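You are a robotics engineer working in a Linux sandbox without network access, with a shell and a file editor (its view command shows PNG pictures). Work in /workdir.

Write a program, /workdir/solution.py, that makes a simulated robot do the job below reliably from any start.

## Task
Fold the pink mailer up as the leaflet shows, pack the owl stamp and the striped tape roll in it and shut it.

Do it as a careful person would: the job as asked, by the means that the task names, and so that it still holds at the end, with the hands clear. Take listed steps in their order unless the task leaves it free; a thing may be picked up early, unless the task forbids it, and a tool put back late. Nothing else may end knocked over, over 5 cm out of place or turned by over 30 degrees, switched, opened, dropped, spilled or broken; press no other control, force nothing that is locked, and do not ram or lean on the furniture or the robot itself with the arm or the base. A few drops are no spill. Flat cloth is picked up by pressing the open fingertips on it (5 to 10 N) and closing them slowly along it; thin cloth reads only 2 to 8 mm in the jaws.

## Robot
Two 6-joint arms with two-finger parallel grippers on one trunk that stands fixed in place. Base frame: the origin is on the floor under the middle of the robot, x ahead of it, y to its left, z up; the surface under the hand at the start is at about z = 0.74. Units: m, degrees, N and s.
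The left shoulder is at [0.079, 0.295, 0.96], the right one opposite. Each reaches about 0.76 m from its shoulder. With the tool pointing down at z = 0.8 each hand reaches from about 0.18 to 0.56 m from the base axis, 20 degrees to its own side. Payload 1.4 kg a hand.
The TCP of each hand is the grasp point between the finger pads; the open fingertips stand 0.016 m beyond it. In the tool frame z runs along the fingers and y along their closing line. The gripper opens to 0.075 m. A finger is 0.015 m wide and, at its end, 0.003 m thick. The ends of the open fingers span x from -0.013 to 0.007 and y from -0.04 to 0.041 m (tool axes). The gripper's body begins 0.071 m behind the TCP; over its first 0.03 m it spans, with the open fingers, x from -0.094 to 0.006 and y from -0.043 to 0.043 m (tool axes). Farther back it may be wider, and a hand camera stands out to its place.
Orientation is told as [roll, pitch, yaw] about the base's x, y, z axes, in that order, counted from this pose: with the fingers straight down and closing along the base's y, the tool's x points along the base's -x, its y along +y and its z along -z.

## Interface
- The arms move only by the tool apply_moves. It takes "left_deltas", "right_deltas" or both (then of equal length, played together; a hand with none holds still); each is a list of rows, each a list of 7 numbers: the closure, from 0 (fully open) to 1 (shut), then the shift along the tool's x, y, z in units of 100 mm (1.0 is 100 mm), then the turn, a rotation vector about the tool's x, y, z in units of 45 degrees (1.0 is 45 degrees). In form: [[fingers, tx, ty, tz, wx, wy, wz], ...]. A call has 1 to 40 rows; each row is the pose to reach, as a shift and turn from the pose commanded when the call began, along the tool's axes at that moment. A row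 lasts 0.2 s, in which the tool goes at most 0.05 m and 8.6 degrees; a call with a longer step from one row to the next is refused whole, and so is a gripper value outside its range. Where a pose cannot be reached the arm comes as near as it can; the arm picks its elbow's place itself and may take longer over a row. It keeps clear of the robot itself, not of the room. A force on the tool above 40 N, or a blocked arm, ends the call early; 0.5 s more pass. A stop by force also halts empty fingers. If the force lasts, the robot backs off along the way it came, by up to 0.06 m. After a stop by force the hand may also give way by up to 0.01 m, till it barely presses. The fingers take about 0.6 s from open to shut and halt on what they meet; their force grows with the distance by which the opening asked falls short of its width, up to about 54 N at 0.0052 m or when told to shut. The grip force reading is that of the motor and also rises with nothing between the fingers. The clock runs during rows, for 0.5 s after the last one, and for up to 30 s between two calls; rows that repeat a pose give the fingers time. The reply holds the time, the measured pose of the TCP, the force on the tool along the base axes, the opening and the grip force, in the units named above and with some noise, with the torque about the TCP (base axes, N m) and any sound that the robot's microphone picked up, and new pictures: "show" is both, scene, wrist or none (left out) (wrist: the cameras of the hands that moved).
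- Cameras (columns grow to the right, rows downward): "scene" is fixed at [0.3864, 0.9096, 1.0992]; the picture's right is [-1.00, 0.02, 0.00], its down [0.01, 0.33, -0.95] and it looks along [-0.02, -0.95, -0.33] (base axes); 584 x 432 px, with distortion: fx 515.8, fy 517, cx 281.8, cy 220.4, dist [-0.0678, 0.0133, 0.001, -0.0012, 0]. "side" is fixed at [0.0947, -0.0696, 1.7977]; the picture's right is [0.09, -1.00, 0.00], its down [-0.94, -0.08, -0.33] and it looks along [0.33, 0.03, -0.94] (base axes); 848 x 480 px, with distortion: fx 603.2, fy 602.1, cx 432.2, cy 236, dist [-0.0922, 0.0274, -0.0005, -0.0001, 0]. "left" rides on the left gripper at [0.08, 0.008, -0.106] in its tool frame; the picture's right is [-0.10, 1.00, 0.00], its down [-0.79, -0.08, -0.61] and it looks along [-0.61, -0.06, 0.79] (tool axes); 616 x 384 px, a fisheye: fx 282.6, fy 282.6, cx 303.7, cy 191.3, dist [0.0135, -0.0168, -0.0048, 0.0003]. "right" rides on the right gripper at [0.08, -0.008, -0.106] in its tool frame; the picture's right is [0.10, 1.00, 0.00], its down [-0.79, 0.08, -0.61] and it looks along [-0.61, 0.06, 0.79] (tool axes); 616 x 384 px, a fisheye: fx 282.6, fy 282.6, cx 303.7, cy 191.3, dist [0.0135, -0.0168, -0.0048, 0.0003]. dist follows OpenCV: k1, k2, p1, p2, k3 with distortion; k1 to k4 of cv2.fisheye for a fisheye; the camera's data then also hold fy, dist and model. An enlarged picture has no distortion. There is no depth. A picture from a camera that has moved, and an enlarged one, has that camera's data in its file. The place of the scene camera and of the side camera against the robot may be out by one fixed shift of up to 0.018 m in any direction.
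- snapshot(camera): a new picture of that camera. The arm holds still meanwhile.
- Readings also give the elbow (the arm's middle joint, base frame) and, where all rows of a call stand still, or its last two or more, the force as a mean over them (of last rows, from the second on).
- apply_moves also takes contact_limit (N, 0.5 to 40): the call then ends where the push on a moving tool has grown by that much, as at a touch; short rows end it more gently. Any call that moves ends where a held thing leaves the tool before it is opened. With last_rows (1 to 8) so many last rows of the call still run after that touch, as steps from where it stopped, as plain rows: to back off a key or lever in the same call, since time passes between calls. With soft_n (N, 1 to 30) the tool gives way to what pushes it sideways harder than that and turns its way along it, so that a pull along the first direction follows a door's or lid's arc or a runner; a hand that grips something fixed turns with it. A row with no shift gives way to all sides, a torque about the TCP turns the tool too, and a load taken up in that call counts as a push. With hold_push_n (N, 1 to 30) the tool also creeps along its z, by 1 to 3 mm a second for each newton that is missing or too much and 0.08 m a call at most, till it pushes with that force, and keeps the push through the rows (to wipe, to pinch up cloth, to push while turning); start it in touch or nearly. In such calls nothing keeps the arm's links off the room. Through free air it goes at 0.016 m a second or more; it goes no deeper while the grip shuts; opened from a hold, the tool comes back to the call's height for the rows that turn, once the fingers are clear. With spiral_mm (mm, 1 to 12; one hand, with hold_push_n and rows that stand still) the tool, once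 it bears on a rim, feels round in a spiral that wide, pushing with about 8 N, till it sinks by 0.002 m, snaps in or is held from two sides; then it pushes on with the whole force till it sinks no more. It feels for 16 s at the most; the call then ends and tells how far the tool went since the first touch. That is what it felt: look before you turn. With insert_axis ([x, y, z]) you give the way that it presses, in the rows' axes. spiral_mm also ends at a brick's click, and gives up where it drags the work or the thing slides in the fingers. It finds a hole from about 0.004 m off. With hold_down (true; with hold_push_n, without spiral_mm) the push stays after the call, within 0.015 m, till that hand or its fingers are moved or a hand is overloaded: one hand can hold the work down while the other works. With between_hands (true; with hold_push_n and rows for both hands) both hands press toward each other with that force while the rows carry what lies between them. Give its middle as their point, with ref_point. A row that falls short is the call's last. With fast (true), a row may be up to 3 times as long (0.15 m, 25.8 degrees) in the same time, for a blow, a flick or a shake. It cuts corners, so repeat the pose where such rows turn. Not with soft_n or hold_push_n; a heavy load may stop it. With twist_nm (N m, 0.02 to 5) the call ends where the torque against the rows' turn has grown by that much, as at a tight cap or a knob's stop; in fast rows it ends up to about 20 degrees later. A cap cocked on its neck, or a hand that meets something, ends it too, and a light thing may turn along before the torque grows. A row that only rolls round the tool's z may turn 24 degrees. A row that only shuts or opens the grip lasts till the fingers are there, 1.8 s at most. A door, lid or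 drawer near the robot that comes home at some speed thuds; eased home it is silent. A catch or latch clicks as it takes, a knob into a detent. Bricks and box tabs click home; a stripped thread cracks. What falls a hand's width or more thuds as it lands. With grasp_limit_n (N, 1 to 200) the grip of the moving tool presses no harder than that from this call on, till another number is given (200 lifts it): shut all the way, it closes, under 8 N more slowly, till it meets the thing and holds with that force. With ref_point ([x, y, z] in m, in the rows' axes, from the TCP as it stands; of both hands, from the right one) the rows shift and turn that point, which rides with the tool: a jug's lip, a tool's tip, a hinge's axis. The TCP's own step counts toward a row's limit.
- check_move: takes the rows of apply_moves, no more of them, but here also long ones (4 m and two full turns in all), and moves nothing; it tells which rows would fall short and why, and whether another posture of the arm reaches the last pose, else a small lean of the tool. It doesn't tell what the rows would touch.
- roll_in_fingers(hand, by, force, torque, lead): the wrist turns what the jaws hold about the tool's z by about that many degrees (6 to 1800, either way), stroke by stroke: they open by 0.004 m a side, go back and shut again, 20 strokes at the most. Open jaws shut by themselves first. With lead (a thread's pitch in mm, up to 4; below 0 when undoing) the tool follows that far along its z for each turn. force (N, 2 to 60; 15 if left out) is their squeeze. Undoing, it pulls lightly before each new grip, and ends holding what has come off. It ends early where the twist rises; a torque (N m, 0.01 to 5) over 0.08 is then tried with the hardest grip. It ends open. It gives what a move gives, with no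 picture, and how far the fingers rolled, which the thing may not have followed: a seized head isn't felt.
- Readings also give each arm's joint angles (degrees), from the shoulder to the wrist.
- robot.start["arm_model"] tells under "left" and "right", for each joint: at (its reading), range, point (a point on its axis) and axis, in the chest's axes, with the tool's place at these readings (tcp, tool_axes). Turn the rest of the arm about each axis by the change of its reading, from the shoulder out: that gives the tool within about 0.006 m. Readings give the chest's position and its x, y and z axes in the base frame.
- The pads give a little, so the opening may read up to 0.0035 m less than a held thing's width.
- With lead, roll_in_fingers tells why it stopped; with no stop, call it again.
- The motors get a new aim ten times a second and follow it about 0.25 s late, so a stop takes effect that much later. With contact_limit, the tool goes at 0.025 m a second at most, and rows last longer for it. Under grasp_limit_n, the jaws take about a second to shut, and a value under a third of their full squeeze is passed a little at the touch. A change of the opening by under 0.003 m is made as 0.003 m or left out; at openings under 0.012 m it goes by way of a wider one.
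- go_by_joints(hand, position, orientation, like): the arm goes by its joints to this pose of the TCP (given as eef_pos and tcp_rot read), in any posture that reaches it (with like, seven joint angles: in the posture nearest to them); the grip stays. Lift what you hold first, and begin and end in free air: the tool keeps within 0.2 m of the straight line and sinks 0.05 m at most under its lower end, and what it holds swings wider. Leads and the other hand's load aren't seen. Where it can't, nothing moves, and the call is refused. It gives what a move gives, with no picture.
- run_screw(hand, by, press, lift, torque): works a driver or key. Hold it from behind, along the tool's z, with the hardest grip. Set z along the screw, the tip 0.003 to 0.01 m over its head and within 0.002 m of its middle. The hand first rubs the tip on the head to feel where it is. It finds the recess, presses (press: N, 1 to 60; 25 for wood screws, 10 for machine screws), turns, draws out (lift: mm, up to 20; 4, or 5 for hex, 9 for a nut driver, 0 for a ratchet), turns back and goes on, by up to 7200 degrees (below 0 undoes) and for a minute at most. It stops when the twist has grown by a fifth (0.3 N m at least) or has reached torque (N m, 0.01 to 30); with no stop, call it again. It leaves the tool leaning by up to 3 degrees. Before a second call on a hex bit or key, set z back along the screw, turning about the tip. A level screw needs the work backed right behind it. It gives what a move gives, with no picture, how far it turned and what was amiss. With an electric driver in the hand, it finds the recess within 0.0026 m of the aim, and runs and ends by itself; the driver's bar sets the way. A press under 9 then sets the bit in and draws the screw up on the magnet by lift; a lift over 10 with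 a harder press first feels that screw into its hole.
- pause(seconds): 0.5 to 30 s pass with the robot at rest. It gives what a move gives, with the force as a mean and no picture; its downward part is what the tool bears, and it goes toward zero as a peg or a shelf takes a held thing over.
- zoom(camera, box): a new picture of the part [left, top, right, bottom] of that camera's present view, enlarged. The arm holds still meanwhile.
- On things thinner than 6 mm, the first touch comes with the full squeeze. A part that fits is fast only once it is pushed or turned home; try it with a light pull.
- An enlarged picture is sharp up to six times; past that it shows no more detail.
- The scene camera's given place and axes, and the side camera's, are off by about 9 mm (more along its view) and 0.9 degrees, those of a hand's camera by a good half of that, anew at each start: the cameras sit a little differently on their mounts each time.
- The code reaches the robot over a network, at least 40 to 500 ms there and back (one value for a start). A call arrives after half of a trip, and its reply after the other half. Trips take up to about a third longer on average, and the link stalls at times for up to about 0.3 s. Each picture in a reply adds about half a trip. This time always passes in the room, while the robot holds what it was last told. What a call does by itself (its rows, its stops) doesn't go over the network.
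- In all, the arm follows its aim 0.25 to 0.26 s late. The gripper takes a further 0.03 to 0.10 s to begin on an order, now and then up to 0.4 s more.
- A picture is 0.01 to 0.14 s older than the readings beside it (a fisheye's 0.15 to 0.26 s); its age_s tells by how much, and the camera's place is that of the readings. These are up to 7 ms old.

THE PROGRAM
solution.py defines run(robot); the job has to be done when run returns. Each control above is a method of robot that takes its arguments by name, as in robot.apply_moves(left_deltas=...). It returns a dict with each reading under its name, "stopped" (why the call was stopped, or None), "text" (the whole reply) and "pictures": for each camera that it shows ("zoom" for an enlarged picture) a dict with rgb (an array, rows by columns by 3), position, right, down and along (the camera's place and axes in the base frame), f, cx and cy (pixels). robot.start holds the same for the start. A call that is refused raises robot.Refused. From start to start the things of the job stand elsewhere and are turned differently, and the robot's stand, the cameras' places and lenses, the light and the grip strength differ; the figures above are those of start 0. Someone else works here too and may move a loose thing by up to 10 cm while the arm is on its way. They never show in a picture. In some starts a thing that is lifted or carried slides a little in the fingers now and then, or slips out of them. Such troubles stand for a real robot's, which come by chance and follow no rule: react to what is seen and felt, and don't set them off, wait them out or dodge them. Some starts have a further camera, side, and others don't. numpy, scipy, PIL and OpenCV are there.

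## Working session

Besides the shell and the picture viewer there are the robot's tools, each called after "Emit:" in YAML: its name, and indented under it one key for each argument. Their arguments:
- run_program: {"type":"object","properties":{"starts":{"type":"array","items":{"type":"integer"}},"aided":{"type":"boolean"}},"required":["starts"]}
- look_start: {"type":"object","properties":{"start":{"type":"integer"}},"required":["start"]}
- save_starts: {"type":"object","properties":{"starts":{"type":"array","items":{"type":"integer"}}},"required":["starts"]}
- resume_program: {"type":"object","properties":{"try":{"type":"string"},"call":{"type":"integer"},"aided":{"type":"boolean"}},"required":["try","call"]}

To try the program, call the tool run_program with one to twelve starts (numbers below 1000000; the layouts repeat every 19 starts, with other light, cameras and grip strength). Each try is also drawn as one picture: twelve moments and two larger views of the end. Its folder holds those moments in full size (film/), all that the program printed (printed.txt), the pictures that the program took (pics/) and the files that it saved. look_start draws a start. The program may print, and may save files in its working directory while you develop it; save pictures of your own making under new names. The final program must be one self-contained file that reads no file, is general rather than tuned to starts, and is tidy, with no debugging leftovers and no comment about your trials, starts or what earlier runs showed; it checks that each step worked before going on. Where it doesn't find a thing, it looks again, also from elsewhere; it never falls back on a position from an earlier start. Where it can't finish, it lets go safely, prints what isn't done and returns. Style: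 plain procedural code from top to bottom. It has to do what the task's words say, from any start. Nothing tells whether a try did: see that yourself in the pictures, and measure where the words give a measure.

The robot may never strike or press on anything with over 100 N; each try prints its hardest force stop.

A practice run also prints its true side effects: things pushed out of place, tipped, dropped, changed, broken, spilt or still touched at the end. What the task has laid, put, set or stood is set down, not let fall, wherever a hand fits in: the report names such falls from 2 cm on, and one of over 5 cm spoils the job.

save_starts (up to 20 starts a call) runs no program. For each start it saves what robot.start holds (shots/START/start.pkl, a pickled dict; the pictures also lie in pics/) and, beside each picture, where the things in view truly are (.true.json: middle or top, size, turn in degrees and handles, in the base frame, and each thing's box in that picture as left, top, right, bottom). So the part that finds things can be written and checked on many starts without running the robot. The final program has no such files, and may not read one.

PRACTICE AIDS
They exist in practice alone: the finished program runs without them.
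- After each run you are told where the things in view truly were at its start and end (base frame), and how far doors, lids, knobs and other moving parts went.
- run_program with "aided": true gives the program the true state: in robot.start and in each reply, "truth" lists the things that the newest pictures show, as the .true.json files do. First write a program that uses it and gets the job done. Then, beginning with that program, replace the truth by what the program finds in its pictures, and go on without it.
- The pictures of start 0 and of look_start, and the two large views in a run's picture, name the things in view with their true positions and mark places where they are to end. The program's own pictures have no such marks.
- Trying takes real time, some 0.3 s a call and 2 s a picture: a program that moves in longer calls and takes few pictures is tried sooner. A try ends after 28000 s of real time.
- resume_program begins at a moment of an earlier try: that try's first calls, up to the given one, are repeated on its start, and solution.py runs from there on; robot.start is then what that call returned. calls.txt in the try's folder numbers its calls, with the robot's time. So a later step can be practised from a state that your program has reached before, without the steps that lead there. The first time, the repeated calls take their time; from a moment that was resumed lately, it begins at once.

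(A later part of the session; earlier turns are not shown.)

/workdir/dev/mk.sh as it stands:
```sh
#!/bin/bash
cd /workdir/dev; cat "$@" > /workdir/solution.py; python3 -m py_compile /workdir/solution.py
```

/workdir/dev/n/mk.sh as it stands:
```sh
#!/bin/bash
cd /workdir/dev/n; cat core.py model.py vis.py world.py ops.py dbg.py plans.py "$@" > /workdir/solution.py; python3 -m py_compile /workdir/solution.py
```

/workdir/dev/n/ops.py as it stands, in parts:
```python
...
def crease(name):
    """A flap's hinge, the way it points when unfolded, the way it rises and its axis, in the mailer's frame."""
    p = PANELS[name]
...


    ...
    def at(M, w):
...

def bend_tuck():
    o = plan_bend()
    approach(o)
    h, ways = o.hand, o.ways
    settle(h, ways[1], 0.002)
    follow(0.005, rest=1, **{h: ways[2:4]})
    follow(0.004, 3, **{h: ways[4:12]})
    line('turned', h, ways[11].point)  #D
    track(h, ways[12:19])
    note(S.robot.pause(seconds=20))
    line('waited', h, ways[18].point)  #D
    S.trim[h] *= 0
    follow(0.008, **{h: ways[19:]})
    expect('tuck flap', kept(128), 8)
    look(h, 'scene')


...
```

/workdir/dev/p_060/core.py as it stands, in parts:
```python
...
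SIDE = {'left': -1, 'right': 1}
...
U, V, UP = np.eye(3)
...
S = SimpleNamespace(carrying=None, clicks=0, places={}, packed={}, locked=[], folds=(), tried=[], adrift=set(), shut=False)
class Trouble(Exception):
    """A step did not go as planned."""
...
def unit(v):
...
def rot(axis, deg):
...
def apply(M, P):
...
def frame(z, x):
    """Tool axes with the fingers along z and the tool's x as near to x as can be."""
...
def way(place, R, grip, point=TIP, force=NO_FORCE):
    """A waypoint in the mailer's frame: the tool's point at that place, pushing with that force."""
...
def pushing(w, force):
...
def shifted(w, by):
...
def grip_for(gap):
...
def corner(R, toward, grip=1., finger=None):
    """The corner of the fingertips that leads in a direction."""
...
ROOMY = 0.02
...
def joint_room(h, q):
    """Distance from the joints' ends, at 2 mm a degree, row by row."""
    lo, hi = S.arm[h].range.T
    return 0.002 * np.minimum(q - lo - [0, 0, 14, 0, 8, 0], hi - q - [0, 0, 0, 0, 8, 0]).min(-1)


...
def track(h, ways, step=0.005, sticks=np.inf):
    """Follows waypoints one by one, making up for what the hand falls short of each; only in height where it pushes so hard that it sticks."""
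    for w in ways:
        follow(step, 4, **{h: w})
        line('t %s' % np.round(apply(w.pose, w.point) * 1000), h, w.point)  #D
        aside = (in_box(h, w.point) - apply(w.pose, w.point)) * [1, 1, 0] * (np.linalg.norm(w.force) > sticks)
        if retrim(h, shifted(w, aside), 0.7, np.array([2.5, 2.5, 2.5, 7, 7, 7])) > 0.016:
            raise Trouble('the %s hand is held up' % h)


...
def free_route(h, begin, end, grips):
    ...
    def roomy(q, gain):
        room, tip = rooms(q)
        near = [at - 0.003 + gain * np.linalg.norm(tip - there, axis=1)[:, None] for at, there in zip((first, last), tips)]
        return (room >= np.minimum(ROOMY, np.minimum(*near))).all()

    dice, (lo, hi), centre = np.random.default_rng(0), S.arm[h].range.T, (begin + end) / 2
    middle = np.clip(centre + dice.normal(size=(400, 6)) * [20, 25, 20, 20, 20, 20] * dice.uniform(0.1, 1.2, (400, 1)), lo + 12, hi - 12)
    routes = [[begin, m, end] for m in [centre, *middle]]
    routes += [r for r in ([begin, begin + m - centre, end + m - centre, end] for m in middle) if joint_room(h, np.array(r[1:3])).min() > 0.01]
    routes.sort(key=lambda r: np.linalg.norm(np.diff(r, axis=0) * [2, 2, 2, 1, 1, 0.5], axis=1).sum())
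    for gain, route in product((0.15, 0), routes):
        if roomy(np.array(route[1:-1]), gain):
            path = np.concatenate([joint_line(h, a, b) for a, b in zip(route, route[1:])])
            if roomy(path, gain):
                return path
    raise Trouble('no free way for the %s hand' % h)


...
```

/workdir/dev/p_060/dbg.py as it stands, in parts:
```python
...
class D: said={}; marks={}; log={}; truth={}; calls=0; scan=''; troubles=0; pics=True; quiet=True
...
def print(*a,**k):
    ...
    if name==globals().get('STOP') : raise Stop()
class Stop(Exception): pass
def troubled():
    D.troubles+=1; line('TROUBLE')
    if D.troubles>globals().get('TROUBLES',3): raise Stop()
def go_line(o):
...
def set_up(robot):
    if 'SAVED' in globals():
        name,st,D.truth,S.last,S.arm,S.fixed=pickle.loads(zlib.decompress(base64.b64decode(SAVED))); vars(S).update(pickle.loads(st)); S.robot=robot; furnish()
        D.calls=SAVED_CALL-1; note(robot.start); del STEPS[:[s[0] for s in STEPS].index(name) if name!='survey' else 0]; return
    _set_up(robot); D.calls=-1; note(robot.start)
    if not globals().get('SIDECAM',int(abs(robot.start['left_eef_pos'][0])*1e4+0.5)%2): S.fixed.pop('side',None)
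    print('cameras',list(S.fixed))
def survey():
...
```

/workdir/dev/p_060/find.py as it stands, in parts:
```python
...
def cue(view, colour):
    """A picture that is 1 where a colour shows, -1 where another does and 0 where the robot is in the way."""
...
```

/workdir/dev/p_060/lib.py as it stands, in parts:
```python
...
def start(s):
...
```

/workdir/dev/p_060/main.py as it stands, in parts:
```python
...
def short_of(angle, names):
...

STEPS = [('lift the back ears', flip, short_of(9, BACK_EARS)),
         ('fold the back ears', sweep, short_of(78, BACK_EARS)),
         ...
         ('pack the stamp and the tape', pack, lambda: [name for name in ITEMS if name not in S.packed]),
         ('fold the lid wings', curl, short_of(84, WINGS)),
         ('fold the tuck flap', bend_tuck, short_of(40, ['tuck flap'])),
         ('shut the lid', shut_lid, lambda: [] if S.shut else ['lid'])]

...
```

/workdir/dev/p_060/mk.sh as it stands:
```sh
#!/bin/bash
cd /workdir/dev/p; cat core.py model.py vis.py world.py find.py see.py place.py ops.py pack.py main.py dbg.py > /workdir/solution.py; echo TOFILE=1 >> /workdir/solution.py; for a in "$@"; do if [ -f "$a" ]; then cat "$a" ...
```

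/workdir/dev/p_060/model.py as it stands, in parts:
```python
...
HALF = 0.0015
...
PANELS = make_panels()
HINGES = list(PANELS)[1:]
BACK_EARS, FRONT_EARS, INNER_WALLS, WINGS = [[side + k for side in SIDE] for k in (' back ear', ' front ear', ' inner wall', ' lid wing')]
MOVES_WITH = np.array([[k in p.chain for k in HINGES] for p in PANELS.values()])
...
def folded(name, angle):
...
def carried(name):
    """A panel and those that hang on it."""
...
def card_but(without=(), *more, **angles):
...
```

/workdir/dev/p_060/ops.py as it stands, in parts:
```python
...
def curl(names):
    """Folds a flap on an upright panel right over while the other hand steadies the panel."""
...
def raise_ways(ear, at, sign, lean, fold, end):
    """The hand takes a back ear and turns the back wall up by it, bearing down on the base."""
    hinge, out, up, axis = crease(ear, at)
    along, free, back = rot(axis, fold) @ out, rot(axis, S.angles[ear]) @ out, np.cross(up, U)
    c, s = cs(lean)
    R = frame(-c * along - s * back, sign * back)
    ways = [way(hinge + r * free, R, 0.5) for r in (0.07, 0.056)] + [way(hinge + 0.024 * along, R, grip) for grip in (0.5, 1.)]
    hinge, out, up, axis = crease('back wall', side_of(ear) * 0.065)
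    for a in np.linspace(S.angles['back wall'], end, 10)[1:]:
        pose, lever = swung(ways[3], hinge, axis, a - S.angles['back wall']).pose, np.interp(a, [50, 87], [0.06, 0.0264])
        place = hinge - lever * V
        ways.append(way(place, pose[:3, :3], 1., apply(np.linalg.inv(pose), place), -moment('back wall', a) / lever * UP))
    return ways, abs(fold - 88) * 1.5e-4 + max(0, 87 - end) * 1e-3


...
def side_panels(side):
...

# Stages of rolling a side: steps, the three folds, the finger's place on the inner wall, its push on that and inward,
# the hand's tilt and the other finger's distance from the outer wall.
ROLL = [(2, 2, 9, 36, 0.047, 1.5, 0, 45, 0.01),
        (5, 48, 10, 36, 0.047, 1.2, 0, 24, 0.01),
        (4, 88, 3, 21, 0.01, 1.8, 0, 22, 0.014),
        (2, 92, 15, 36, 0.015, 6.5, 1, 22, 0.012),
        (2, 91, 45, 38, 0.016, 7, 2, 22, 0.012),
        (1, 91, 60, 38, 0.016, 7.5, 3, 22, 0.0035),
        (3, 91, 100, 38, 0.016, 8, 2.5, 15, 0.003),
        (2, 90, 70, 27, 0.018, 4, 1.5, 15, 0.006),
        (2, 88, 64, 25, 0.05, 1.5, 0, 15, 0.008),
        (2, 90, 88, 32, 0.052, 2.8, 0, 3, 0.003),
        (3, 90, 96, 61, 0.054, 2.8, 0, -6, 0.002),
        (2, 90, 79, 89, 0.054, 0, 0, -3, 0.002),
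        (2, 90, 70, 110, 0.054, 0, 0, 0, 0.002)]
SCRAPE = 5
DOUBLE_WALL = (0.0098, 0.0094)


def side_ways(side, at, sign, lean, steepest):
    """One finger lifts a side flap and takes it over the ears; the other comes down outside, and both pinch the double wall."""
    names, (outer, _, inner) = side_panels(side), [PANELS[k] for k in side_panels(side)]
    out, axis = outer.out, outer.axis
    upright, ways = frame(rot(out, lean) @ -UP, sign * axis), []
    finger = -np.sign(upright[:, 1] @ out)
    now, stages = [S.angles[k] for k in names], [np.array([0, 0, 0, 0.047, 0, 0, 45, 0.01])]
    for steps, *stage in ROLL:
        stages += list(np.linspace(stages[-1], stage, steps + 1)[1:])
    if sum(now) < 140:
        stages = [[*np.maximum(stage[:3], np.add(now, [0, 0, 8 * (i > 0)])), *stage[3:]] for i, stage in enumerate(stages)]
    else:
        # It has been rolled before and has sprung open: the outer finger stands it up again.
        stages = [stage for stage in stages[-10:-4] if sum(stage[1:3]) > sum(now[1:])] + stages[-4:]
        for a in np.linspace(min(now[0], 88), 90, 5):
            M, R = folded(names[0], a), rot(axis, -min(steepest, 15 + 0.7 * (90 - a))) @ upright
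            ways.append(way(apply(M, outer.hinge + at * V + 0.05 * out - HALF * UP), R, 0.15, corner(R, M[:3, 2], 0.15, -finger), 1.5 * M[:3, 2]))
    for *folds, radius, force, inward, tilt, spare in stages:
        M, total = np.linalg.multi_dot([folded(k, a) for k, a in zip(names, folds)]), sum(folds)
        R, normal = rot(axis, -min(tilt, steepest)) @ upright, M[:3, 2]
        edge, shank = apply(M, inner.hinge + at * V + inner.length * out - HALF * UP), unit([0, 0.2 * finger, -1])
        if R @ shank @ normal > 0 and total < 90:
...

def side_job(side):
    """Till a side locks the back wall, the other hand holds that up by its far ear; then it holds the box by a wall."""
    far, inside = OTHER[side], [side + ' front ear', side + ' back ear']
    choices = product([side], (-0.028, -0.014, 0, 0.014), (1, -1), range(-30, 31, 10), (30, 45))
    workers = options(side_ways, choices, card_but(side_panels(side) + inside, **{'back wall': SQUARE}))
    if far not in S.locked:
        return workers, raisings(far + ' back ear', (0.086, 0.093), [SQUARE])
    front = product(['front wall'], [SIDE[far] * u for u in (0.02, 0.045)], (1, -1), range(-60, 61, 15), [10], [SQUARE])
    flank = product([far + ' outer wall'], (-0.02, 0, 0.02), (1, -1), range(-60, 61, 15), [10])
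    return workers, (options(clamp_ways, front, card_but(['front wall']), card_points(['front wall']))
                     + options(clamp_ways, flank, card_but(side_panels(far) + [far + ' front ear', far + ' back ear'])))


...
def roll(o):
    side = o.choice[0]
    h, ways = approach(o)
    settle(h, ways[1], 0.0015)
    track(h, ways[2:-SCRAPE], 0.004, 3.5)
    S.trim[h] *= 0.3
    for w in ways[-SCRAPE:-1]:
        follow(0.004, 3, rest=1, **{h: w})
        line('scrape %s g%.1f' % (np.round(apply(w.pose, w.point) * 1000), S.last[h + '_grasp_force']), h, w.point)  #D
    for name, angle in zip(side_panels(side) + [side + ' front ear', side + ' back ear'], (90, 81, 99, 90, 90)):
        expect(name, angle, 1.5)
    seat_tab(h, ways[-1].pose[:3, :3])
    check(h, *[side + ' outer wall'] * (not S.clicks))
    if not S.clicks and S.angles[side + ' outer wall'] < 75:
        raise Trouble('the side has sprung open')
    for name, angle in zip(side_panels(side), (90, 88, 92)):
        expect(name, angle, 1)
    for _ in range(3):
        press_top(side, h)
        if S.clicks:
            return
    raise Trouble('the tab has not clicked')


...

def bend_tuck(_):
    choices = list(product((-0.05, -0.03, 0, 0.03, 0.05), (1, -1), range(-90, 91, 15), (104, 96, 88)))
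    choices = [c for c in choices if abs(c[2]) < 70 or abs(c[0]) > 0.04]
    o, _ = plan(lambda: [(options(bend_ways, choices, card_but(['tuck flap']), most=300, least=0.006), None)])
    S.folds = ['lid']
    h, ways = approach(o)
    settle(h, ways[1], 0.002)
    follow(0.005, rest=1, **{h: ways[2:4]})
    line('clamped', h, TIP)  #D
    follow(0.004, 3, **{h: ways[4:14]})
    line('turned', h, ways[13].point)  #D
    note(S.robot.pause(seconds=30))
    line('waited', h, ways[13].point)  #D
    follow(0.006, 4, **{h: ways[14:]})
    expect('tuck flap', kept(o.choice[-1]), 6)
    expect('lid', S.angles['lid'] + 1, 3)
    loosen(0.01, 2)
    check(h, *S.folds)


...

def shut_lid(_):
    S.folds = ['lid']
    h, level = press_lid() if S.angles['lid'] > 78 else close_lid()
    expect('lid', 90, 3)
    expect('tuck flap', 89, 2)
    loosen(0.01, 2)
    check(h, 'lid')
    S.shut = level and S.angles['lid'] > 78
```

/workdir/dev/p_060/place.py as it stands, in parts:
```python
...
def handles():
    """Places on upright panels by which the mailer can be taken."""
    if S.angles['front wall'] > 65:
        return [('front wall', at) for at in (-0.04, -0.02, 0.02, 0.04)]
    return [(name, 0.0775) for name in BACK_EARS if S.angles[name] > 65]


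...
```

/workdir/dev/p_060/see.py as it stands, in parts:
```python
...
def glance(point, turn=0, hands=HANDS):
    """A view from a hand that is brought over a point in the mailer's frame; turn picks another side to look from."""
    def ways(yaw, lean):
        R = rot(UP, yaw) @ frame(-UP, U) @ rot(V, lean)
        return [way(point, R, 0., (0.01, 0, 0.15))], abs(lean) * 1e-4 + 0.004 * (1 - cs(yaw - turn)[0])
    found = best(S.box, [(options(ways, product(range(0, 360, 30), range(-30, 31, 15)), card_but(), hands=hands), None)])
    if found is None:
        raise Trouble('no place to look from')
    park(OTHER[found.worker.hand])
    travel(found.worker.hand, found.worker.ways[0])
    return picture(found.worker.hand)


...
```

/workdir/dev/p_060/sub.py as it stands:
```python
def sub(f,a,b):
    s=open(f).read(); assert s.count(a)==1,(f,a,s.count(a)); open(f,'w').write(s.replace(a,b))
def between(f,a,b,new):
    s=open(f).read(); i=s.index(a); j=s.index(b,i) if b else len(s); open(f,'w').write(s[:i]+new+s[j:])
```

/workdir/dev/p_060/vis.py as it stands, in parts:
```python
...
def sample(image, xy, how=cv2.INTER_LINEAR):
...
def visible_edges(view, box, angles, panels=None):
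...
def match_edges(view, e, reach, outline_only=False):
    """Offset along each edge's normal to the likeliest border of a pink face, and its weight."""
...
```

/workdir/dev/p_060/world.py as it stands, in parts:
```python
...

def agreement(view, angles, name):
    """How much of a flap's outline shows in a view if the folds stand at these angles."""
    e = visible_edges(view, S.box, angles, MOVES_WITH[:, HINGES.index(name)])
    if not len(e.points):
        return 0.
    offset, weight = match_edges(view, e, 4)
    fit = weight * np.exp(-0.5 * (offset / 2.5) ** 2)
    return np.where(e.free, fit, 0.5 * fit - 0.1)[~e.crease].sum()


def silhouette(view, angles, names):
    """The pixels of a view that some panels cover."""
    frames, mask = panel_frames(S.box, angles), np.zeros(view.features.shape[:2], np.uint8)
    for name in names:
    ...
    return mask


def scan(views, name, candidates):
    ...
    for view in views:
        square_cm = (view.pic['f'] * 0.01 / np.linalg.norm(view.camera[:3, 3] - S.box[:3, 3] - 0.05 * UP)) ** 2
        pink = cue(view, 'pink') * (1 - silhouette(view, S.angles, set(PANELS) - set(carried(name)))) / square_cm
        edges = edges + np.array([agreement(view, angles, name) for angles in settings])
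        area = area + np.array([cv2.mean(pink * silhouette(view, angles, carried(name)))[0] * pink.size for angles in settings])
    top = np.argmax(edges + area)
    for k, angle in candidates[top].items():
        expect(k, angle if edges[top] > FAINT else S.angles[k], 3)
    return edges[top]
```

```bash
cd /workdir/dev/p
cat > e1.py <<'E'
from sub import *
between('ops.py','# Stages of rolling a side','def side_job','''# Stages of rolling a side: steps, the three folds, the finger's place on the inner wall, its push on that and inward,
# the hand's tilt and the other finger's distance from the outer wall.
# The finger slides to the inner wall's root only with the flap let back, or friction would fold the wrong crease.
LIFT = [(2, 2, 9, 36, 0.047, 1.5, 0, 45, -0.03),
        (5, 48, 10, 36, 0.047, 1.2, 0, 24, -0.03),
        (4, 86, 9, 38, 0.047, 1.6, 0, 22, -0.03),
        (2, 64, 5, 28, 0.04, 0.7, 0, 22, -0.03),
        (2, 62, 3, 23, 0.014, 0.9, 0, 22, 0),
        (2, 88, 3, 21, 0.01, 1.8, 0, 22, 0.014),
        (2, 92, 15, 36, 0.015, 6.5, 1, 22, 0.012),
        (2, 91, 45, 38, 0.016, 7, 2, 22, 0.012),
        (1, 91, 60, 38, 0.016, 7.5, 3, 22, 0.0035)]
STAND_AGAIN = [(4, 73, 76, 36, 0.022, 2.5, 0.7, 30, 0.04),
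               (4, 90, 76, 34, 0.02, 4, 2, 24, 0.003)]
TURN_IN = [(3, 91, 100, 38, 0.016, 8, 2.5, 15, 0.003),
           (1, 90, 82, 33, 0.022, 3, 1.5, 12, 0.003),
           (3, 90, 76, 31, 0.05, 1.5, 1.2, 5, 0.003),
           (2, 90, 88, 34, 0.052, 2.5, 0.7, 2, 0.002),
           (3, 90, 96, 61, 0.054, 2.8, 0.3, -6, 0.002),
           (2, 90, 79, 89, 0.054, 0, 0, -3, 0.002),
           (2, 90, 70, 110, 0.054, 0, 0, 0, 0.002)]
AFTER_CREASING, SCRAPE = 14, 5
DOUBLE_WALL = (0.0098, 0.0094)


def roll_stages(now):
    """The stages from a side's present folds on; one that was rolled before and sprang open is stood up by the outer finger."""
    if now[1] + now[2] < 45:
        stages, table = [np.array([*now, 0.047, 0, 0, 45, -0.03])], LIFT
    else:
        stages, table = [np.array([*(now if sum(now) < 185 else STAND_AGAIN[0][1:4]), 0.022, 0, 0, 30, 0.07 - 0.0004 * now[0]])], STAND_AGAIN
    for steps, *stage in table + TURN_IN:
        stage[0] = max(stage[0], min(now[0], 62))
        stages += list(np.linspace(stages[-1], stage, steps + 1)[1:])
    return stages


def side_ways(side, at, lean, steepest):
    """One finger lifts a side flap and takes it over the ears; the other comes down outside, and both pinch the double wall."""
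    names, (outer, _, inner) = side_panels(side), [PANELS[k] for k in side_panels(side)]
    out, axis = outer.out, outer.axis
    upright, ways, away = frame(rot(U, lean) @ -UP, -V), [], []
    finger = -np.sign(upright[:, 1] @ out)
    for *folds, radius, force, inward, tilt, spare in roll_stages([S.angles[k] for k in names]):
        M, total = np.linalg.multi_dot([folded(k, a) for k, a in zip(names, folds)]), sum(folds)
        R, normal = rot(axis, -min(tilt, steepest)) @ upright, M[:3, 2]
        edge, shank = apply(M, inner.hinge + at * V + inner.length * out - HALF * UP), unit([0, 0.2 * finger, -1])
        if R @ shank @ normal > 0 and total < 90:
            floor = 0.002 + R @ (corner(R, normal) - corner(R, -UP)) @ UP
            place, along = edge, shank * np.clip((edge[2] - floor) / (R @ shank)[2], 0.003, inner.length - radius)
        else:
            place, along = edge - (inner.length - radius) * M[:3, :3] @ out, 0
        grip = grip_for((outer.hinge - place) @ out / abs(R[:, 1] @ out) + spare)
        push = force * (normal if total < 180 else normal * UP) - inward * out
        ways.append(way(place, R, grip, corner(R, normal, grip, finger) + along, push))
        away.append(out if total < 90 else -normal)
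    ways[-1].grip = grip_for(DOUBLE_WALL[0])
    ways.append(pushing(ways[-1], -9 * UP))
    return [shifted(ways[0], 0.02 * away[0] + 0.035 * UP), shifted(ways[0], 0.018 * away[0] + 0.002 * UP), *ways], lean * 5e-5


''')
sub('ops.py',"""    choices = product([side], (-0.028, -0.014, 0, 0.014), (1, -1), range(-30, 31, 10), (30, 45))
""","""    choices = [(side, at, lean, steepest) for at, lean in ((0.005, 35), (0, 30), (-0.006, 25), (-0.012, 20)) for steepest in (30, 45)]
""")
sub('ops.py',"""    track(h, ways[2:-SCRAPE], 0.004, 3.5)
""","""    track(h, ways[2:-AFTER_CREASING], 0.004, 3.5)
    S.trim[h] *= 0
    track(h, ways[-AFTER_CREASING:-SCRAPE], 0.004)
""")
sub('ops.py',"abs(fold - 88) * 1.5e-4 +","max(1.5 * (fold - 88), 4 * (88 - fold)) * 1e-4 +")
sub('core.py',"np.array([2.5, 2.5, 2.5, 7, 7, 7])) > 0.016","np.array([2.5, 2.5, 2.5, 7, 7, 7])) > 0.02")
sub('core.py',"[0, 0, 14, 0, 8, 0]","[0, 0, 20, 0, 8, 0]")
sub('core.py',"product((0.15, 0), routes)","product((0.3, 0.15, 0), routes)")
sub('core.py',"np.minimum(ROOMY, np.minimum(*near))","np.minimum([0.03] + [ROOMY] * 4, np.minimum(*near))")
between('world.py','def agreement','def silhouette','''def agreement(view, angles, name, rim):
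    """How much of a flap's outline shows in a view if the folds stand at these angles; edges on the rim of the rest count for little."""
    e = visible_edges(view, S.box, angles, MOVES_WITH[:, HINGES.index(name)])
    if not len(e.points):
        return 0.
    offset, weight = match_edges(view, e, 4)
    fit = weight * np.exp(-0.5 * (offset / 2.5) ** 2) * (1 - 0.8 * sample(rim, e.at[None])[0])
    return np.where(e.free, fit, 0.5 * fit - 0.1)[~e.crease].sum()


''')
sub('world.py',"""        pink = cue(view, 'pink') * (1 - silhouette(view, S.angles, set(PANELS) - set(carried(name)))) / square_cm
        edges = edges + np.array([agreement(view, angles, name) for angles in settings])
""","""        rest = silhouette(view, S.angles, set(PANELS) - set(carried(name)))
        pink, rim = cue(view, 'pink') * (1 - rest) / square_cm, cv2.morphologyEx(rest, cv2.MORPH_GRADIENT, np.ones((9, 9), np.uint8))
        edges = edges + np.array([agreement(view, angles, name, rim) for angles in settings])
""")
sub('world.py',"""    top = np.argmax(edges + area)
""","""    expected = np.exp(-0.5 * np.array([sum((a - S.angles[k]) ** 2 for k, a in angles.items()) for angles in candidates]) / 10 ** 2)
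    top = np.argmax(edges + area + 6 * expected)
""")
sub('see.py',"card_but(), hands=hands), None)","card_but(), hands=hands, least=0.025), None)")
sub('place.py',"""    if S.angles['front wall'] > 65:
        return [('front wall', at) for at in (-0.04, -0.02, 0.02, 0.04)]
""","""    if S.angles['front wall'] > 65:
        return [('front wall', at) for at in (-0.04, -0.02, 0.02, 0.04)] + [(side + ' outer wall', -0.025) for side in S.locked]
""")
sub('ops.py',"""def shut_lid(_):
    S.folds = ['lid']
""","""def shut_lid():
    S.folds = ['lid'] + WINGS * int(S.angles['lid'] < 30)
""")
sub('ops.py',"def bend_tuck(_):","def bend_tuck():")
sub('main.py',"""STEPS = [""","""def lid_work():
    flaps = short_of(84, WINGS)() + short_of(40, ['tuck flap'])()
    return [] if S.shut else flaps * int(S.angles['lid'] < 60) + ['lid']


def finish_lid(names):
    \"\"\"The wings come first, also if one has been pushed open again, then the tuck flap and then the lid itself.\"\"\"
    if names[0] in WINGS:
        curl([name for name in names if name in WINGS])
    elif names[0] == 'tuck flap':
        bend_tuck()
    else:
        shut_lid()


STEPS = [""")
sub('main.py',"""         ('fold the lid wings', curl, short_of(84, WINGS)),
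         ('fold the tuck flap', bend_tuck, short_of(40, ['tuck flap'])),
         ('shut the lid', shut_lid, lambda: [] if S.shut else ['lid'])]""","""         ('fold the lid\\'s flaps and shut it', finish_lid, lid_work)]""")
E
PYTHONPATH=. python3 e1.py; sed -i "s/('fold the lid\\\\'s flaps and shut it'/('shut the lid'/" main.py; grep -n "finish_lid" main.py; cat dry.py fake.py rs.py mk.sh
```

```text
41:def finish_lid(names):
59:         ('shut the lid', finish_lid, lid_work)]
# dry run of the built solution.py on a perfect kinematic robot: checks planning only.  dry.py start...
import sys,pickle,json,glob,time,os
import numpy as np
from scipy.spatial.transform import Rotation as Rot
from types import SimpleNamespace
src=open('/workdir/solution.py').read(); rooms=pickle.load(open('/workdir/dev/p/rooms.pkl','rb')); os.chdir('/tmp')
class Refused(Exception): pass
class Fake:
    Refused=Refused
    def __init__(s,n):
        s.start=pickle.load(open('/workdir/shots/%d/start.pkl'%n,'rb'))
        s.r={k:v for k,v in s.start.items() if k not in('pictures','truth')}; s.r['text']=''; s.r['stopped']=None
    def apply_moves(s,**k):
        s.r=dict(s.r); n=0
        for h in G['HANDS']:
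            if h+'_deltas' in k:
                R=np.array(k[h+'_deltas']); n=len(R); assert n<=40 and R[:,0].min()>=0 and R[:,0].max()<=1,R[:,0]
                M=[np.eye(4)]+[G['T'](r[1:4]/10,G['rotv'](np.radians(r[4:]*45))) for r in R]
                for a,b in zip(M,M[1:]):
                    d=G['apart'](a,b); assert d[0]<=0.05 and d[1]<=8.6,d
                P=S.command[h]@M[-1]; q=G['ik'](h,P)[0]
                s.r[h+'_eef_pos']=P[:3,3]; s.r[h+'_tcp_rot']=Rot.from_matrix(P[:3,:3]*[-1,1,-1]).as_euler('xyz',degrees=True)
                s.r[h+'_joint angles']=np.insert(q,2,0); s.r[h+'_opening']=0.075*(1-R[-1,0])
        s.r['text']='click'; s.r['time_s']+=0.2*n+0.6; return s.r
    def pause(s,seconds): s.r['time_s']+=seconds; return s.r
for n in map(int,sys.argv[1:]):
    G={}; exec(src,G); G['TOFILE']=0; S=G['S']; D=G['D']; room=rooms[n]; t0=time.time(); print('=== start',n)
    def survey():
        S.box=G['flat_pose'](*room['box']); S.edge=pickle.load(open('/workdir/dev/p/edges.pkl','rb'))[n]; S.places.update({k:v for k,v in room.items() if k!='box'}); G['furnish']()
    def overview():
        for h in G['HANDS']: G['park'](h)
    def find_item(views,name,middle,span): S.places.setdefault(name,np.array(middle,float)); return True
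    def line(t,*a):
        if 'MARK' in t and os.environ.get('V'): print(t,'t%.0f'%S.last['time_s'])
    def note(r):
        S.last=r; S.clicks+=1; return r
    def go_line(o,old=G['go_line']):
        if os.environ.get('V'): old(o)
        elif o.make.__name__ not in('press_ways','clamp_ways'): print(' %s:%s%.0f/%.0f'%(o.make.__name__[:3],o.hand[0],min(o.room,getattr(S,'room',1))*1000,o.cost*1000),end='')
    G.update(survey=survey,overview=overview,find_tray=lambda v:None,find_item=find_item,look=lambda *a,**k:True,take_in=lambda *a,**k:True,picture=lambda *a,**k:None,dump=lambda:None,line=line,retrim=lambda *a:0.,holds=lambda *a:True,note=note,go_line=go_line)
    G['run'](Fake(n)); print('sim %.0f real %.0f'%(S.last['time_s'],time.time()-t0),flush=True)
# dry run of solution.py against a perfect kinematic robot: checks planning only
import sys,pickle,json,glob,time
import numpy as np
src=open('/workdir/solution.py').read(); G={}; exec(src,G); S=G['S']; D=G['D']
from scipy.spatial.transform import Rotation as Rot
class Refused(Exception): pass
class Fake:
    Refused=Refused
    def __init__(s,n):
        s.start=pickle.load(open('/workdir/shots/%d/start.pkl'%n,'rb')); tr={}
        for f in glob.glob('/workdir/shots/%d/pics/*.true.json'%n):
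            for t in json.load(open(f))['things']: tr[t['name']]=t
        s.start['truth']=list(tr.values()); s.r={k:v for k,v in s.start.items() if k not in('pictures','truth')}; s.r['text']=''; s.r['stopped']=None
        s.rows=0; s.calls=0
    def apply_moves(s,**k):
        s.r=dict(s.r); n=0
        for h in G['HANDS']:
            if h+'_deltas' in k:
                R=np.array(k[h+'_deltas']); n=len(R); assert n<=40 and R[:,0].min()>=0 and R[:,0].max()<=1,R[:,0]
                M=[np.eye(4)]+[G['T'](r[1:4]/10,G['rotv'](np.radians(r[4:]*45))) for r in R]
                for a,b in zip(M,M[1:]):
                    d=G['apart'](a,b); assert d[0]<=0.05 and d[1]<=8.6,d
                P=S.command[h]@M[-1]; q=G['ik'](h,P)[0]
                s.r[h+'_eef_pos']=P[:3,3]; s.r[h+'_tcp_rot']=Rot.from_matrix(P[:3,:3]*[-1,1,-1]).as_euler('xyz',degrees=True)
                s.r[h+'_joint angles']=np.insert(q,2,0); s.r[h+'_opening']=0.075*(1-R[-1,0])
        s.r['time_s']+=0.2*n+0.6; return s.r
    def pause(s,seconds): return s.r
def setup(n):
    r=Fake(n); D.truth={}; D.pics=False; G['observe']=lambda *a,**k:1.; G['picture']=lambda *a,**k:None; G['dump']=lambda:None
    G['line']=lambda *a:None; G['retrim']=lambda *a:0.; G['scan']=lambda *a:None
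    return r
# usage: rs.py RUN call [setting ...] -> builds solution.py for a resume at the mark at that call (no call: lists the marks)
import sys,pickle,glob,zlib,base64,subprocess
a=sys.argv[1:]; d=sorted(glob.glob('/workdir/runs/'+a[0]+'*'))[-1]; marks=pickle.load(open(d+'/marks.pkl','rb'))
if len(a)<2: print(d,{c:m[0] for c,m in marks.items()}); sys.exit()
subprocess.run(['./mk.sh',*a[2:]],cwd='/workdir/dev/p',check=True)
open('/workdir/solution.py','a').write('SAVED=%r\nSAVED_CALL=%s\n'%(base64.b64encode(zlib.compress(pickle.dumps(marks[int(a[1])]))),a[1])); print(d.split('/')[-1],'call',a[1],marks[int(a[1])][0])
#!/bin/bash
cd /workdir/dev/p; cat core.py model.py vis.py world.py find.py see.py place.py ops.py pack.py main.py dbg.py > /workdir/solution.py; echo TOFILE=1 >> /workdir/solution.py; for a in "$@"; do if [ -f "$a" ]; then cat "$a"; else echo "$a"; fi >> /workdir/solution.py; done; python3 -m py_compile /workdir/solution.py
```

```bash
cd /workdir/dev/p; cat > e1.py <<'E'
from sub import *
sub('ops.py',"0.022, 0, 0, 30, 0.07 - 0.0004 * now[0]])]","0.022, 0, 0, 30, 0.075])]")
sub('ops.py',"(4, 73, 76, 36, 0.022, 2.5, 0.7, 30, 0.04)","(4, 73, 76, 36, 0.022, 2.5, 0.7, 30, 0.05)")
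sub('ops.py',"""    track(h, ways[2:-AFTER_CREASING], 0.004, 3.5)
    S.trim[h] *= 0
""","""    inject('lift', lambda: track(h, ways[2:11], 0.004))  #D
    track(h, ways[2:-AFTER_CREASING], 0.004, 3.5)
    S.trim[h] *= 0
    inject('creased', lambda: track(h, ways[-AFTER_CREASING:-AFTER_CREASING + 4], 0.004))  #D
""")
sub('dbg.py',"class Stop(Exception): pass","""class Stop(Exception): pass
def inject(where,first):
    key=(where,len(S.locked))
    if key==getattr(D,'inject',None): D.inject=None; first(); raise Trouble('injected')""")
sub('dbg.py',"    print('cameras',list(S.fixed))","""    if globals().get('INJECT'): D.inject=[('creased',0),('creased',1),('lift',1),None,None][int(abs(robot.start['right_eef_pos'][0])*1e4+0.5)%5]
    print('cameras',list(S.fixed),getattr(D,'inject',None))""")
E
PYTHONPATH=. python3 e1.py; ./mk.sh TROUBLES=4; export OMP_NUM_THREADS=1 OPENBLAS_NUM_THREADS=1; ls ../../shots | tr '\n' ' '; (python3 dry.py 6 13 15 > /tmp/d1.log 2>&1 &); timeout 560 python3 dry.py 17 18 11 > /tmp/d2.log 2>&1; sleep 20; cat /tmp/d1.log /tmp/d2.log | grep -v "^  move" | sed -E 's/  move.*//' | tr -d '\n' | sed 's/===/\n===/g' | cut -c1-900
```

```text
0 1 10 1019 1020 1021 1022 1023 1024 1025 1026 1027 1028 1029 1030 1031 1032 1033 1034 1035 1036 1037 11 12 13 14 15 16 17 18 2 3 4 5 6 7 8 9 
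=== start 6cameras ['scene'] None fli:l25/1 dra:l38/0 fli:l52/0 swe:r50/13 swe:l20/12 fli:l59/4 fli:l22/2 car:l68/0 fli:l34/2 car:l80/0 rai:l29/0 swe:r22/13 car:l77/0 cur:r28/0 car:l74/0 cur:l23/0 rai:r20/6 sid:l20/2 car:l51/0 sid:r26/2 car:l56/0 car:l85/0 pic:r21/2 put:r21/2 pic:r16/3 put:r16/8 car:l54/0 cur:r45/0 cur:l32/0 ben:r20/8 car:l73/0 clo:l44/3END cpu104 ['shut the lid'] troubles 0sim 1058 real 106
=== start 13cameras ['scene', 'side'] None fli:l56/0 fli:l14/1 swe:l20/15 car:l57/0 swe:r45/13 fli:l41/2 fli:l27/2 car:l85/0 fli:r22/1 rai:r17/10 swe:l15/15 cur:l20/0 car:l54/0 cur:r29/0 rai:r17/0 sid:l17/2 sid:r18/2 car:l53/0 pic:r20/2 put:r20/2 pic:r16/3 put:r16/8 car:l53/0 cur:r45/0 cur:l32/0 ben:r21/8 car:l73/0 clo:l43/3END cpu160 ['shut the lid'] troubles 0sim 1002 real 56
=== start 15cameras ['scene'] None dra:l28/0 fli:l50/2 fli:l20/0 swe:r43/14 car:l85/0 swe:l31/11 fli:l24/9 car:l73/0 fli:l31/2 car:l88/0 fli:l44/4 car:l88/0 rai:l22/10 swe:r27/13 car:l79/0 cur:r48/0 car:l60/0 cur:l27/0 rai:r17/0 sid:l17/2 car:l53/0 sid:r20/2 car:l51/0 pic:r21/3 put:r21/3 pic:r16/3 put:r16/8 car:l51/0 cur:r45/0 cur:l32/0 ben:r21/8 car:l74/0 clo:l45/3END cpu228 ['shut the lid'] troubles 0sim 1100 real 69
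=== start 17cameras ['scene', 'side'] None fli:l45/0 fli:l22/0 swe:r52/11 car:l50/0 swe:l22/11 fli:l29/2 car:l58/0 fli:l42/2 fli:l11/1 rai:l34/15 rai:l25/0 car:l83/0 swe:r27/15 car:l51/0 cur:r30/0 car:l69/0 cur:l14/3 rai:l21/0 sid:r21/2 car:l74/0 sid:l21/2 car:l75/0 car:l64/0 pic:l18/0 put:l18/0 pic:l19/2 put:l19/3 car:l51/0 cur:r40/0 cur:l37/0 car:l77/0 ben:r25/1 car:l67/0 clo:r45/3END cpu106 ['shut the lid'] troubles 0sim 1106 real 107
=== start 18cameras ['scene'] None fli:l13/2 dra:l39/0 fli:l22/0 swe:r35/16 car:l48/0 swe:l31/11 fli:l24/9 car:l73/0 fli:l43/2 fli:r13/2 car:l82/0 rai:l29/0 swe:r29/13 car:l77/0 cur:r28/0 car:l60/0 cur:l27/0 rai:r18/0 sid:l18/2 car:l53/0 sid:r26/2 car:l52/0 car:l78/0 pic:r23/2 put:r23/2 pic:r15/3 put:r15/8 car:l49/0 cur:r45/0 cur:l32/0 ben:r21/8 car:l74/0 clo:l43/3END cpu187 ['shut the lid'] troubles 0sim 1107 real 82
=== start 11cameras ['scene'] None fli:l35/2 dra:l63/0 fli:l35/0 swe:r45/11 swe:l37/13 fli:l47/4 fli:l23/4 fli:r11/2 car:l88/0 rai:r16/0 swe:l27/16 car:l52/0 cur:r47/0 car:l80/0 cur:l23/0 rai:r20/6 sid:l20/2 car:l80/0 sid:r26/2 car:l56/0 car:l85/0 pic:r21/2 put:r21/2 pic:r16/3 put:r16/8 car:l54/0 cur:r45/0 cur:l32/0 ben:r20/8 car:l73/0 clo:l43/3END cpu272 ['shut the lid'] troubles 0sim 1057 real 85
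```

```bash
cd /workdir/dev/p; ./mk.sh TROUBLES=5 INJECT=1
```

```text
(no output)
```

Emit:
run_program:
  starts: [93,94,96,97,99,100,101,102,104,106,107,109]
  aided: true

```text
start 93: the program ran to its end; ended at 1824 s after 941 calls; force stops 1, the hardest at 40 N; side effects: none; picture: runs/061_start93/film.png
truly, at the start (base frame, m): pink mailer middle [0.25, 0.225, 0.741], turned -73.0 degrees; owl stamp middle [0.287, -0.067, 0.753], turned -93.0 degrees; pink mailer inside top [0.253, 0.226, 0.743], turned -73.0 degrees; striped tape roll middle [0.368, -0.078, 0.753], turned 82.0 degrees; pink mailer left back ear middle [0.295, 0.352, 0.741], turned to 0.0 degrees (shut 90.0, open 0.0); pink mailer left lid wing middle [0.376, 0.369, 0.741], turned to 0.0 degrees (shut 90.0, open 0.0); pink mailer back wall middle [0.329, 0.25, 0.741], turned to -0.0 degrees (shut 90.0, open 0.0); pink mailer left outer wall middle [0.214, 0.339, 0.741], turned to -0.0 degrees (shut 90.0, open 0.0); pink mailer lid middle [0.407, 0.274, 0.741], turned to -0.0 degrees (shut 90.0, open 0.0); pink mailer left wall top middle [0.203, 0.373, 0.741], turned to -0.0 degrees (shut 90.0, open 0.0); pink mailer left inner wall middle [0.193, 0.405, 0.741], turned to -0.0 degrees (shut 90.0, open 0.0); pink mailer tuck flap middle [0.481, 0.297, 0.741], turned to -0.0 degrees (shut 90.0, open 0.0); pink mailer left front ear middle [0.14, 0.303, 0.741], turned to -0.0 degrees (shut 90.0, open 0.0); pink mailer right lid wing middle [0.436, 0.179, 0.741], turned to 0.0 degrees (shut 90.0, open 0.0); pink mailer right back ear middle [0.36, 0.147, 0.741], turned to 0.0 degrees (shut 90.0, open 0.0); pink mailer front wall middle [0.171, 0.2, 0.741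], turned to 0.0 degrees (shut 90.0, open 0.0)
truly, at the end (base frame, m): pink mailer middle [0.367, 0.143, 0.741], turned -127.0 degrees; owl stamp middle [0.352, 0.116, 0.752], turned -44.0 degrees; striped tape roll middle [0.386, 0.158, 0.752], turned 112.0 degrees; pink mailer left wall top middle [0.419, 0.211, 0.805], turned to 82.1 degrees (shut 90.0, open 0.0); pink mailer left lid wing middle [0.414, 0.203, 0.779], turned to 92.9 degrees (shut 90.0, open 0.0); pink mailer left outer wall middle [0.421, 0.214, 0.773], turned to 89.6 degrees (shut 90.0, open 0.0); pink mailer left inner wall middle [0.416, 0.208, 0.775], turned to 97.2 degrees (shut 90.0, open 0.0); pink mailer lid middle [0.367, 0.143, 0.802], turned to 91.5 degrees (shut 90.0, open 0.0); pink mailer front wall middle [0.326, 0.175, 0.773], turned to 89.2 degrees (shut 90.0, open 0.0); pink mailer tuck flap middle [0.328, 0.173, 0.772], turned to 88.1 degrees (shut 90.0, open 0.0)
truly, parts that move: pink mailer left back ear turns from 90 (shut) to 0 (open) degrees: 0 at the start, 0 to 160.4 on the way, 89.5 at the end; pink mailer left lid wing turns from 90 (shut) to 0 (open) degrees: 0 at the start, -0.7 to 172 on the way, 92.9 at the end; pink mailer back wall turns from 90 (shut) to 0 (open) degrees: -0 at the start, -0.2 to 91.2 on the way, 91.2 at the end; pink mailer left outer wall turns from 90 (shut) to 0 (open) degrees: -0 at the start, -0.2 to 90.5 on the way, 89.6 at the end; pink mailer lid turns from 90 (shut) to 0 (open) degrees: -0 at the start, -1.3 to 91.5 on the way, 91.5 at the end; pink mailer left wall top turns from 90 (shut) to 0 (open) degrees: -0 at the start, -0.7 to 97.3 on the way, 82.1 at the end; pink mailer left inner wall turns from 90 (shut) to 0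 (open) degrees: -0 at the start, -0.1 to 109.6 on the way, 97.2 at the end; pink mailer tuck flap turns from 90 (shut) to 0 (open) degrees: -0 at the start, -1.6 to 135.5 on the way, 88.1 at the end
Trying again to fold the back ears: a move was cut short: stopped in row 4 (right hand): the force on the tool passed its limit at 40 N (the readings are from after the stop); the commanded pose is now the measured one
Trying again to lock the sides: injected
END cpu216 ['shut the lid'] troubles 2

start 94: the program ran to its end; ended at 1628 s after 836 calls; force stops 0; side effects: none; picture: runs/061_start94/film.png
truly, at the start (base frame, m): pink mailer middle [0.471, 0.235, 0.741], turned -57.0 degrees; owl stamp middle [0.473, -0.136, 0.753], turned -156.0 degrees; pink mailer inside top [0.475, 0.238, 0.743], turned -57.0 degrees; striped tape roll middle [0.5, -0.213, 0.753], turned 19.0 degrees; order tray middle [0.486, -0.174, 0.744], turned -161.0 degrees; pink mailer left inner wall middle [0.368, 0.393, 0.741], turned to -0.0 degrees (shut 90.0, open 0.0); pink mailer left wall top middle [0.386, 0.365, 0.741], turned to -0.0 degrees (shut 90.0, open 0.0); pink mailer right front ear middle [0.462, 0.101, 0.741], turned to -0.0 degrees (shut 90.0, open 0.0); pink mailer left outer wall middle [0.405, 0.336, 0.741], turned to -0.0 degrees (shut 90.0, open 0.0); pink mailer left front ear middle [0.344, 0.28, 0.741], turned to -0.0 degrees (shut 90.0, open 0.0); pink mailer left back ear middle [0.48, 0.37, 0.741], turned to 0.0 degrees (shut 90.0, open 0.0); pink mailer front wall middle [0.402, 0.19, 0.741], turned to 0.0 degrees (shut 90.0, open 0.0); pink mailer right inner wall middle [0.575, 0.078, 0.741], turned to -0.0 degrees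 (shut 90.0, open 0.0); pink mailer right wall top middle [0.556, 0.106, 0.741], turned to -0.0 degrees (shut 90.0, open 0.0); pink mailer right outer wall middle [0.537, 0.135, 0.741], turned to -0.0 degrees (shut 90.0, open 0.0); pink mailer left lid wing middle [0.554, 0.409, 0.741], turned to 0.0 degrees (shut 90.0, open 0.0)
truly, at the end (base frame, m): pink mailer middle [0.392, 0.068, 0.741], turned -63.0 degrees; owl stamp middle [0.409, 0.037, 0.752], turned -154.0 degrees; pink mailer inside top [0.395, 0.069, 0.743], turned -63.0 degrees; striped tape roll middle [0.38, 0.091, 0.752], turned 114.0 degrees; pink mailer left wall top middle [0.353, 0.143, 0.805], turned to 89.7 degrees (shut 90.0, open 0.0)
truly, parts that move: pink mailer left inner wall turns from 90 (shut) to 0 (open) degrees: -0 at the start, -0 to 101.3 on the way, 89.7 at the end; pink mailer left wall top turns from 90 (shut) to 0 (open) degrees: -0 at the start, -1 to 99 on the way, 89.7 at the end; pink mailer right front ear turns from 90 (shut) to 0 (open) degrees: -0 at the start, -58.2 to 172 on the way, 89.4 at the end; pink mailer left outer wall turns from 90 (shut) to 0 (open) degrees: -0 at the start, -0.2 to 90.5 on the way, 89.6 at the end; pink mailer left front ear turns from 90 (shut) to 0 (open) degrees: -0 at the start, -58.9 to 172 on the way, 89.4 at the end; pink mailer left back ear turns from 90 (shut) to 0 (open) degrees: 0 at the start, 0 to 165 on the way, 89.5 at the end; pink mailer front wall turns from 90 (shut) to 0 (open) degrees: 0 at the start, 0 to 155.1 on the way, 89.2 at the end; pink mailer right inner wall turns from 90 (shut) to 0 (open) degrees: -0 at the start, -0 to 108.9 on the way, 89.8 at the end
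Trying again to pack the stamp and the tape: the tape roll is not in the fingers
END cpu149 ['shut the lid'] troubles 1

start 96: the program ran to its end; ended at 1503 s after 885 calls; force stops 0; side effects: mailer right side is still touched; mailer right inner is still touched; mailer front is still touched; picture: runs/061_start96/film.png
truly, at the start (base frame, m): pink mailer middle [0.333, 0.11, 0.741], turned -109.0 degrees; owl stamp middle [0.411, -0.25, 0.753], turned -45.0 degrees; pink mailer inside top [0.336, 0.109, 0.743], turned -109.0 degrees; striped tape roll middle [0.474, -0.198, 0.753], turned 130.0 degrees; pink mailer left outer wall middle [0.372, 0.224, 0.741], turned to -0.0 degrees (shut 90.0, open 0.0); pink mailer left back ear middle [0.445, 0.185, 0.741], turned to 0.0 degrees (shut 90.0, open 0.0); pink mailer back wall middle [0.411, 0.083, 0.741], turned to -0.0 degrees (shut 90.0, open 0.0); pink mailer left wall top middle [0.383, 0.257, 0.741], turned to -0.0 degrees (shut 90.0, open 0.0); order tray middle [0.442, -0.225, 0.744], turned -50.0 degrees; pink mailer left front ear middle [0.291, 0.238, 0.741], turned to -0.0 degrees (shut 90.0, open 0.0); pink mailer front wall middle [0.254, 0.137, 0.741], turned to 0.0 degrees (shut 90.0, open 0.0); pink mailer left inner wall middle [0.394, 0.289, 0.741], turned to -0.0 degrees (shut 90.0, open 0.0); pink mailer right inner wall middle [0.271, -0.068, 0.741], turned to -0.0 degrees (shut 90.0, open 0.0); pink mailer left lid wing middle [0.521, 0.151, 0.741], turned to 0.0 degrees (shut 90.0, open 0.0); pink mailer right wall top middle [0.282, -0.036, 0.741], turned to -0.0 degrees (shut 90.0, open 0.0); pink mailer right back ear middle [0.375, -0.018, 0.741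], turned to 0.0 degrees (shut 90.0, open 0.0)
truly, at the end (base frame, m): pink mailer middle [0.447, 0.127, 0.742], turned -108.0 degrees; owl stamp middle [0.411, -0.25, 0.753], turned -45.0 degrees; pink mailer inside top [0.45, 0.126, 0.743], turned -108.0 degrees; striped tape roll middle [0.474, -0.198, 0.753], turned 130.0 degrees; pink mailer right wall top middle [0.42, 0.046, 0.804], turned to 93.2 degrees (shut 90.0, open 0.0); pink mailer left inner wall middle [0.479, 0.225, 0.814], turned to 79.0 degrees (shut 90.0, open 0.0); pink mailer right inner wall middle [0.421, 0.049, 0.773], turned to 87.2 degrees (shut 90.0, open 0.0); pink mailer right outer wall middle [0.419, 0.043, 0.773], turned to 89.6 degrees (shut 90.0, open 0.0); pink mailer left wall top middle [0.487, 0.249, 0.795], turned to 18.5 degrees (shut 90.0, open 0.0); pink mailer left lid wing middle [0.528, 0.205, 0.855], turned to 0.1 degrees (shut 90.0, open 0.0); pink mailer left front ear middle [0.446, 0.217, 0.772], turned to 89.3 degrees (shut 90.0, open 0.0); pink mailer left outer wall middle [0.481, 0.229, 0.767], turned to 51.8 degrees (shut 90.0, open 0.0); pink mailer left back ear middle [0.501, 0.199, 0.773], turned to 88.4 degrees (shut 90.0, open 0.0); pink mailer right lid wing middle [0.465, 0.015, 0.854], turned to 0.1 degrees (shut 90.0, open 0.0); pink mailer front wall middle [0.398, 0.143, 0.773], turned to 90.6 degrees (shut 90.0, open 0.0); pink mailer lid middle [0.496, 0.11, 0.855], turned to -0.5 degrees (shut 90.0, open 0.0)
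truly, parts that move: pink mailer left outer wall turns from 90 (shut) to 0 (open) degrees: -0 at the start, -0.2 to 90.5 on the way, 51.8 at the end; pink mailer left back ear turns from 90 (shut) to 0 (open) degrees: 0 at the start, 0 to 165.1 on the way, 88.4 at the end; pink mailer back wall turns from 90 (shut) to 0 (open) degrees: -0 at the start, -0.1 to 90.7 on the way, 89.6 at the end; pink mailer left wall top turns from 90 (shut) to 0 (open) degrees: -0 at the start, -24.5 to 99.1 on the way, 18.5 at the end; pink mailer left front ear turns from 90 (shut) to 0 (open) degrees: -0 at the start, -35 to 172 on the way, 89.3 at the end; pink mailer front wall turns from 90 (shut) to 0 (open) degrees: 0 at the start, 0 to 148.6 on the way, 90.6 at the end; pink mailer left inner wall turns from 90 (shut) to 0 (open) degrees: -0 at the start, -0.1 to 137.4 on the way, 79 at the end; pink mailer right inner wall turns from 90 (shut) to 0 (open) degrees: -0 at the start, -0.5 to 109.8 on the way, 87.2 at the end
Trying again to lock the sides: the tab has not clicked
Trying again to lock the sides: the left hand is held up
Trying again to lock the sides: the side has sprung open
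Trying again to lock the sides: the side has sprung open
Trying again to lock the sides: the side has sprung open
Trying again to lock the sides: the side has sprung open
END cpu156 ['lock the sides'] troubles 6

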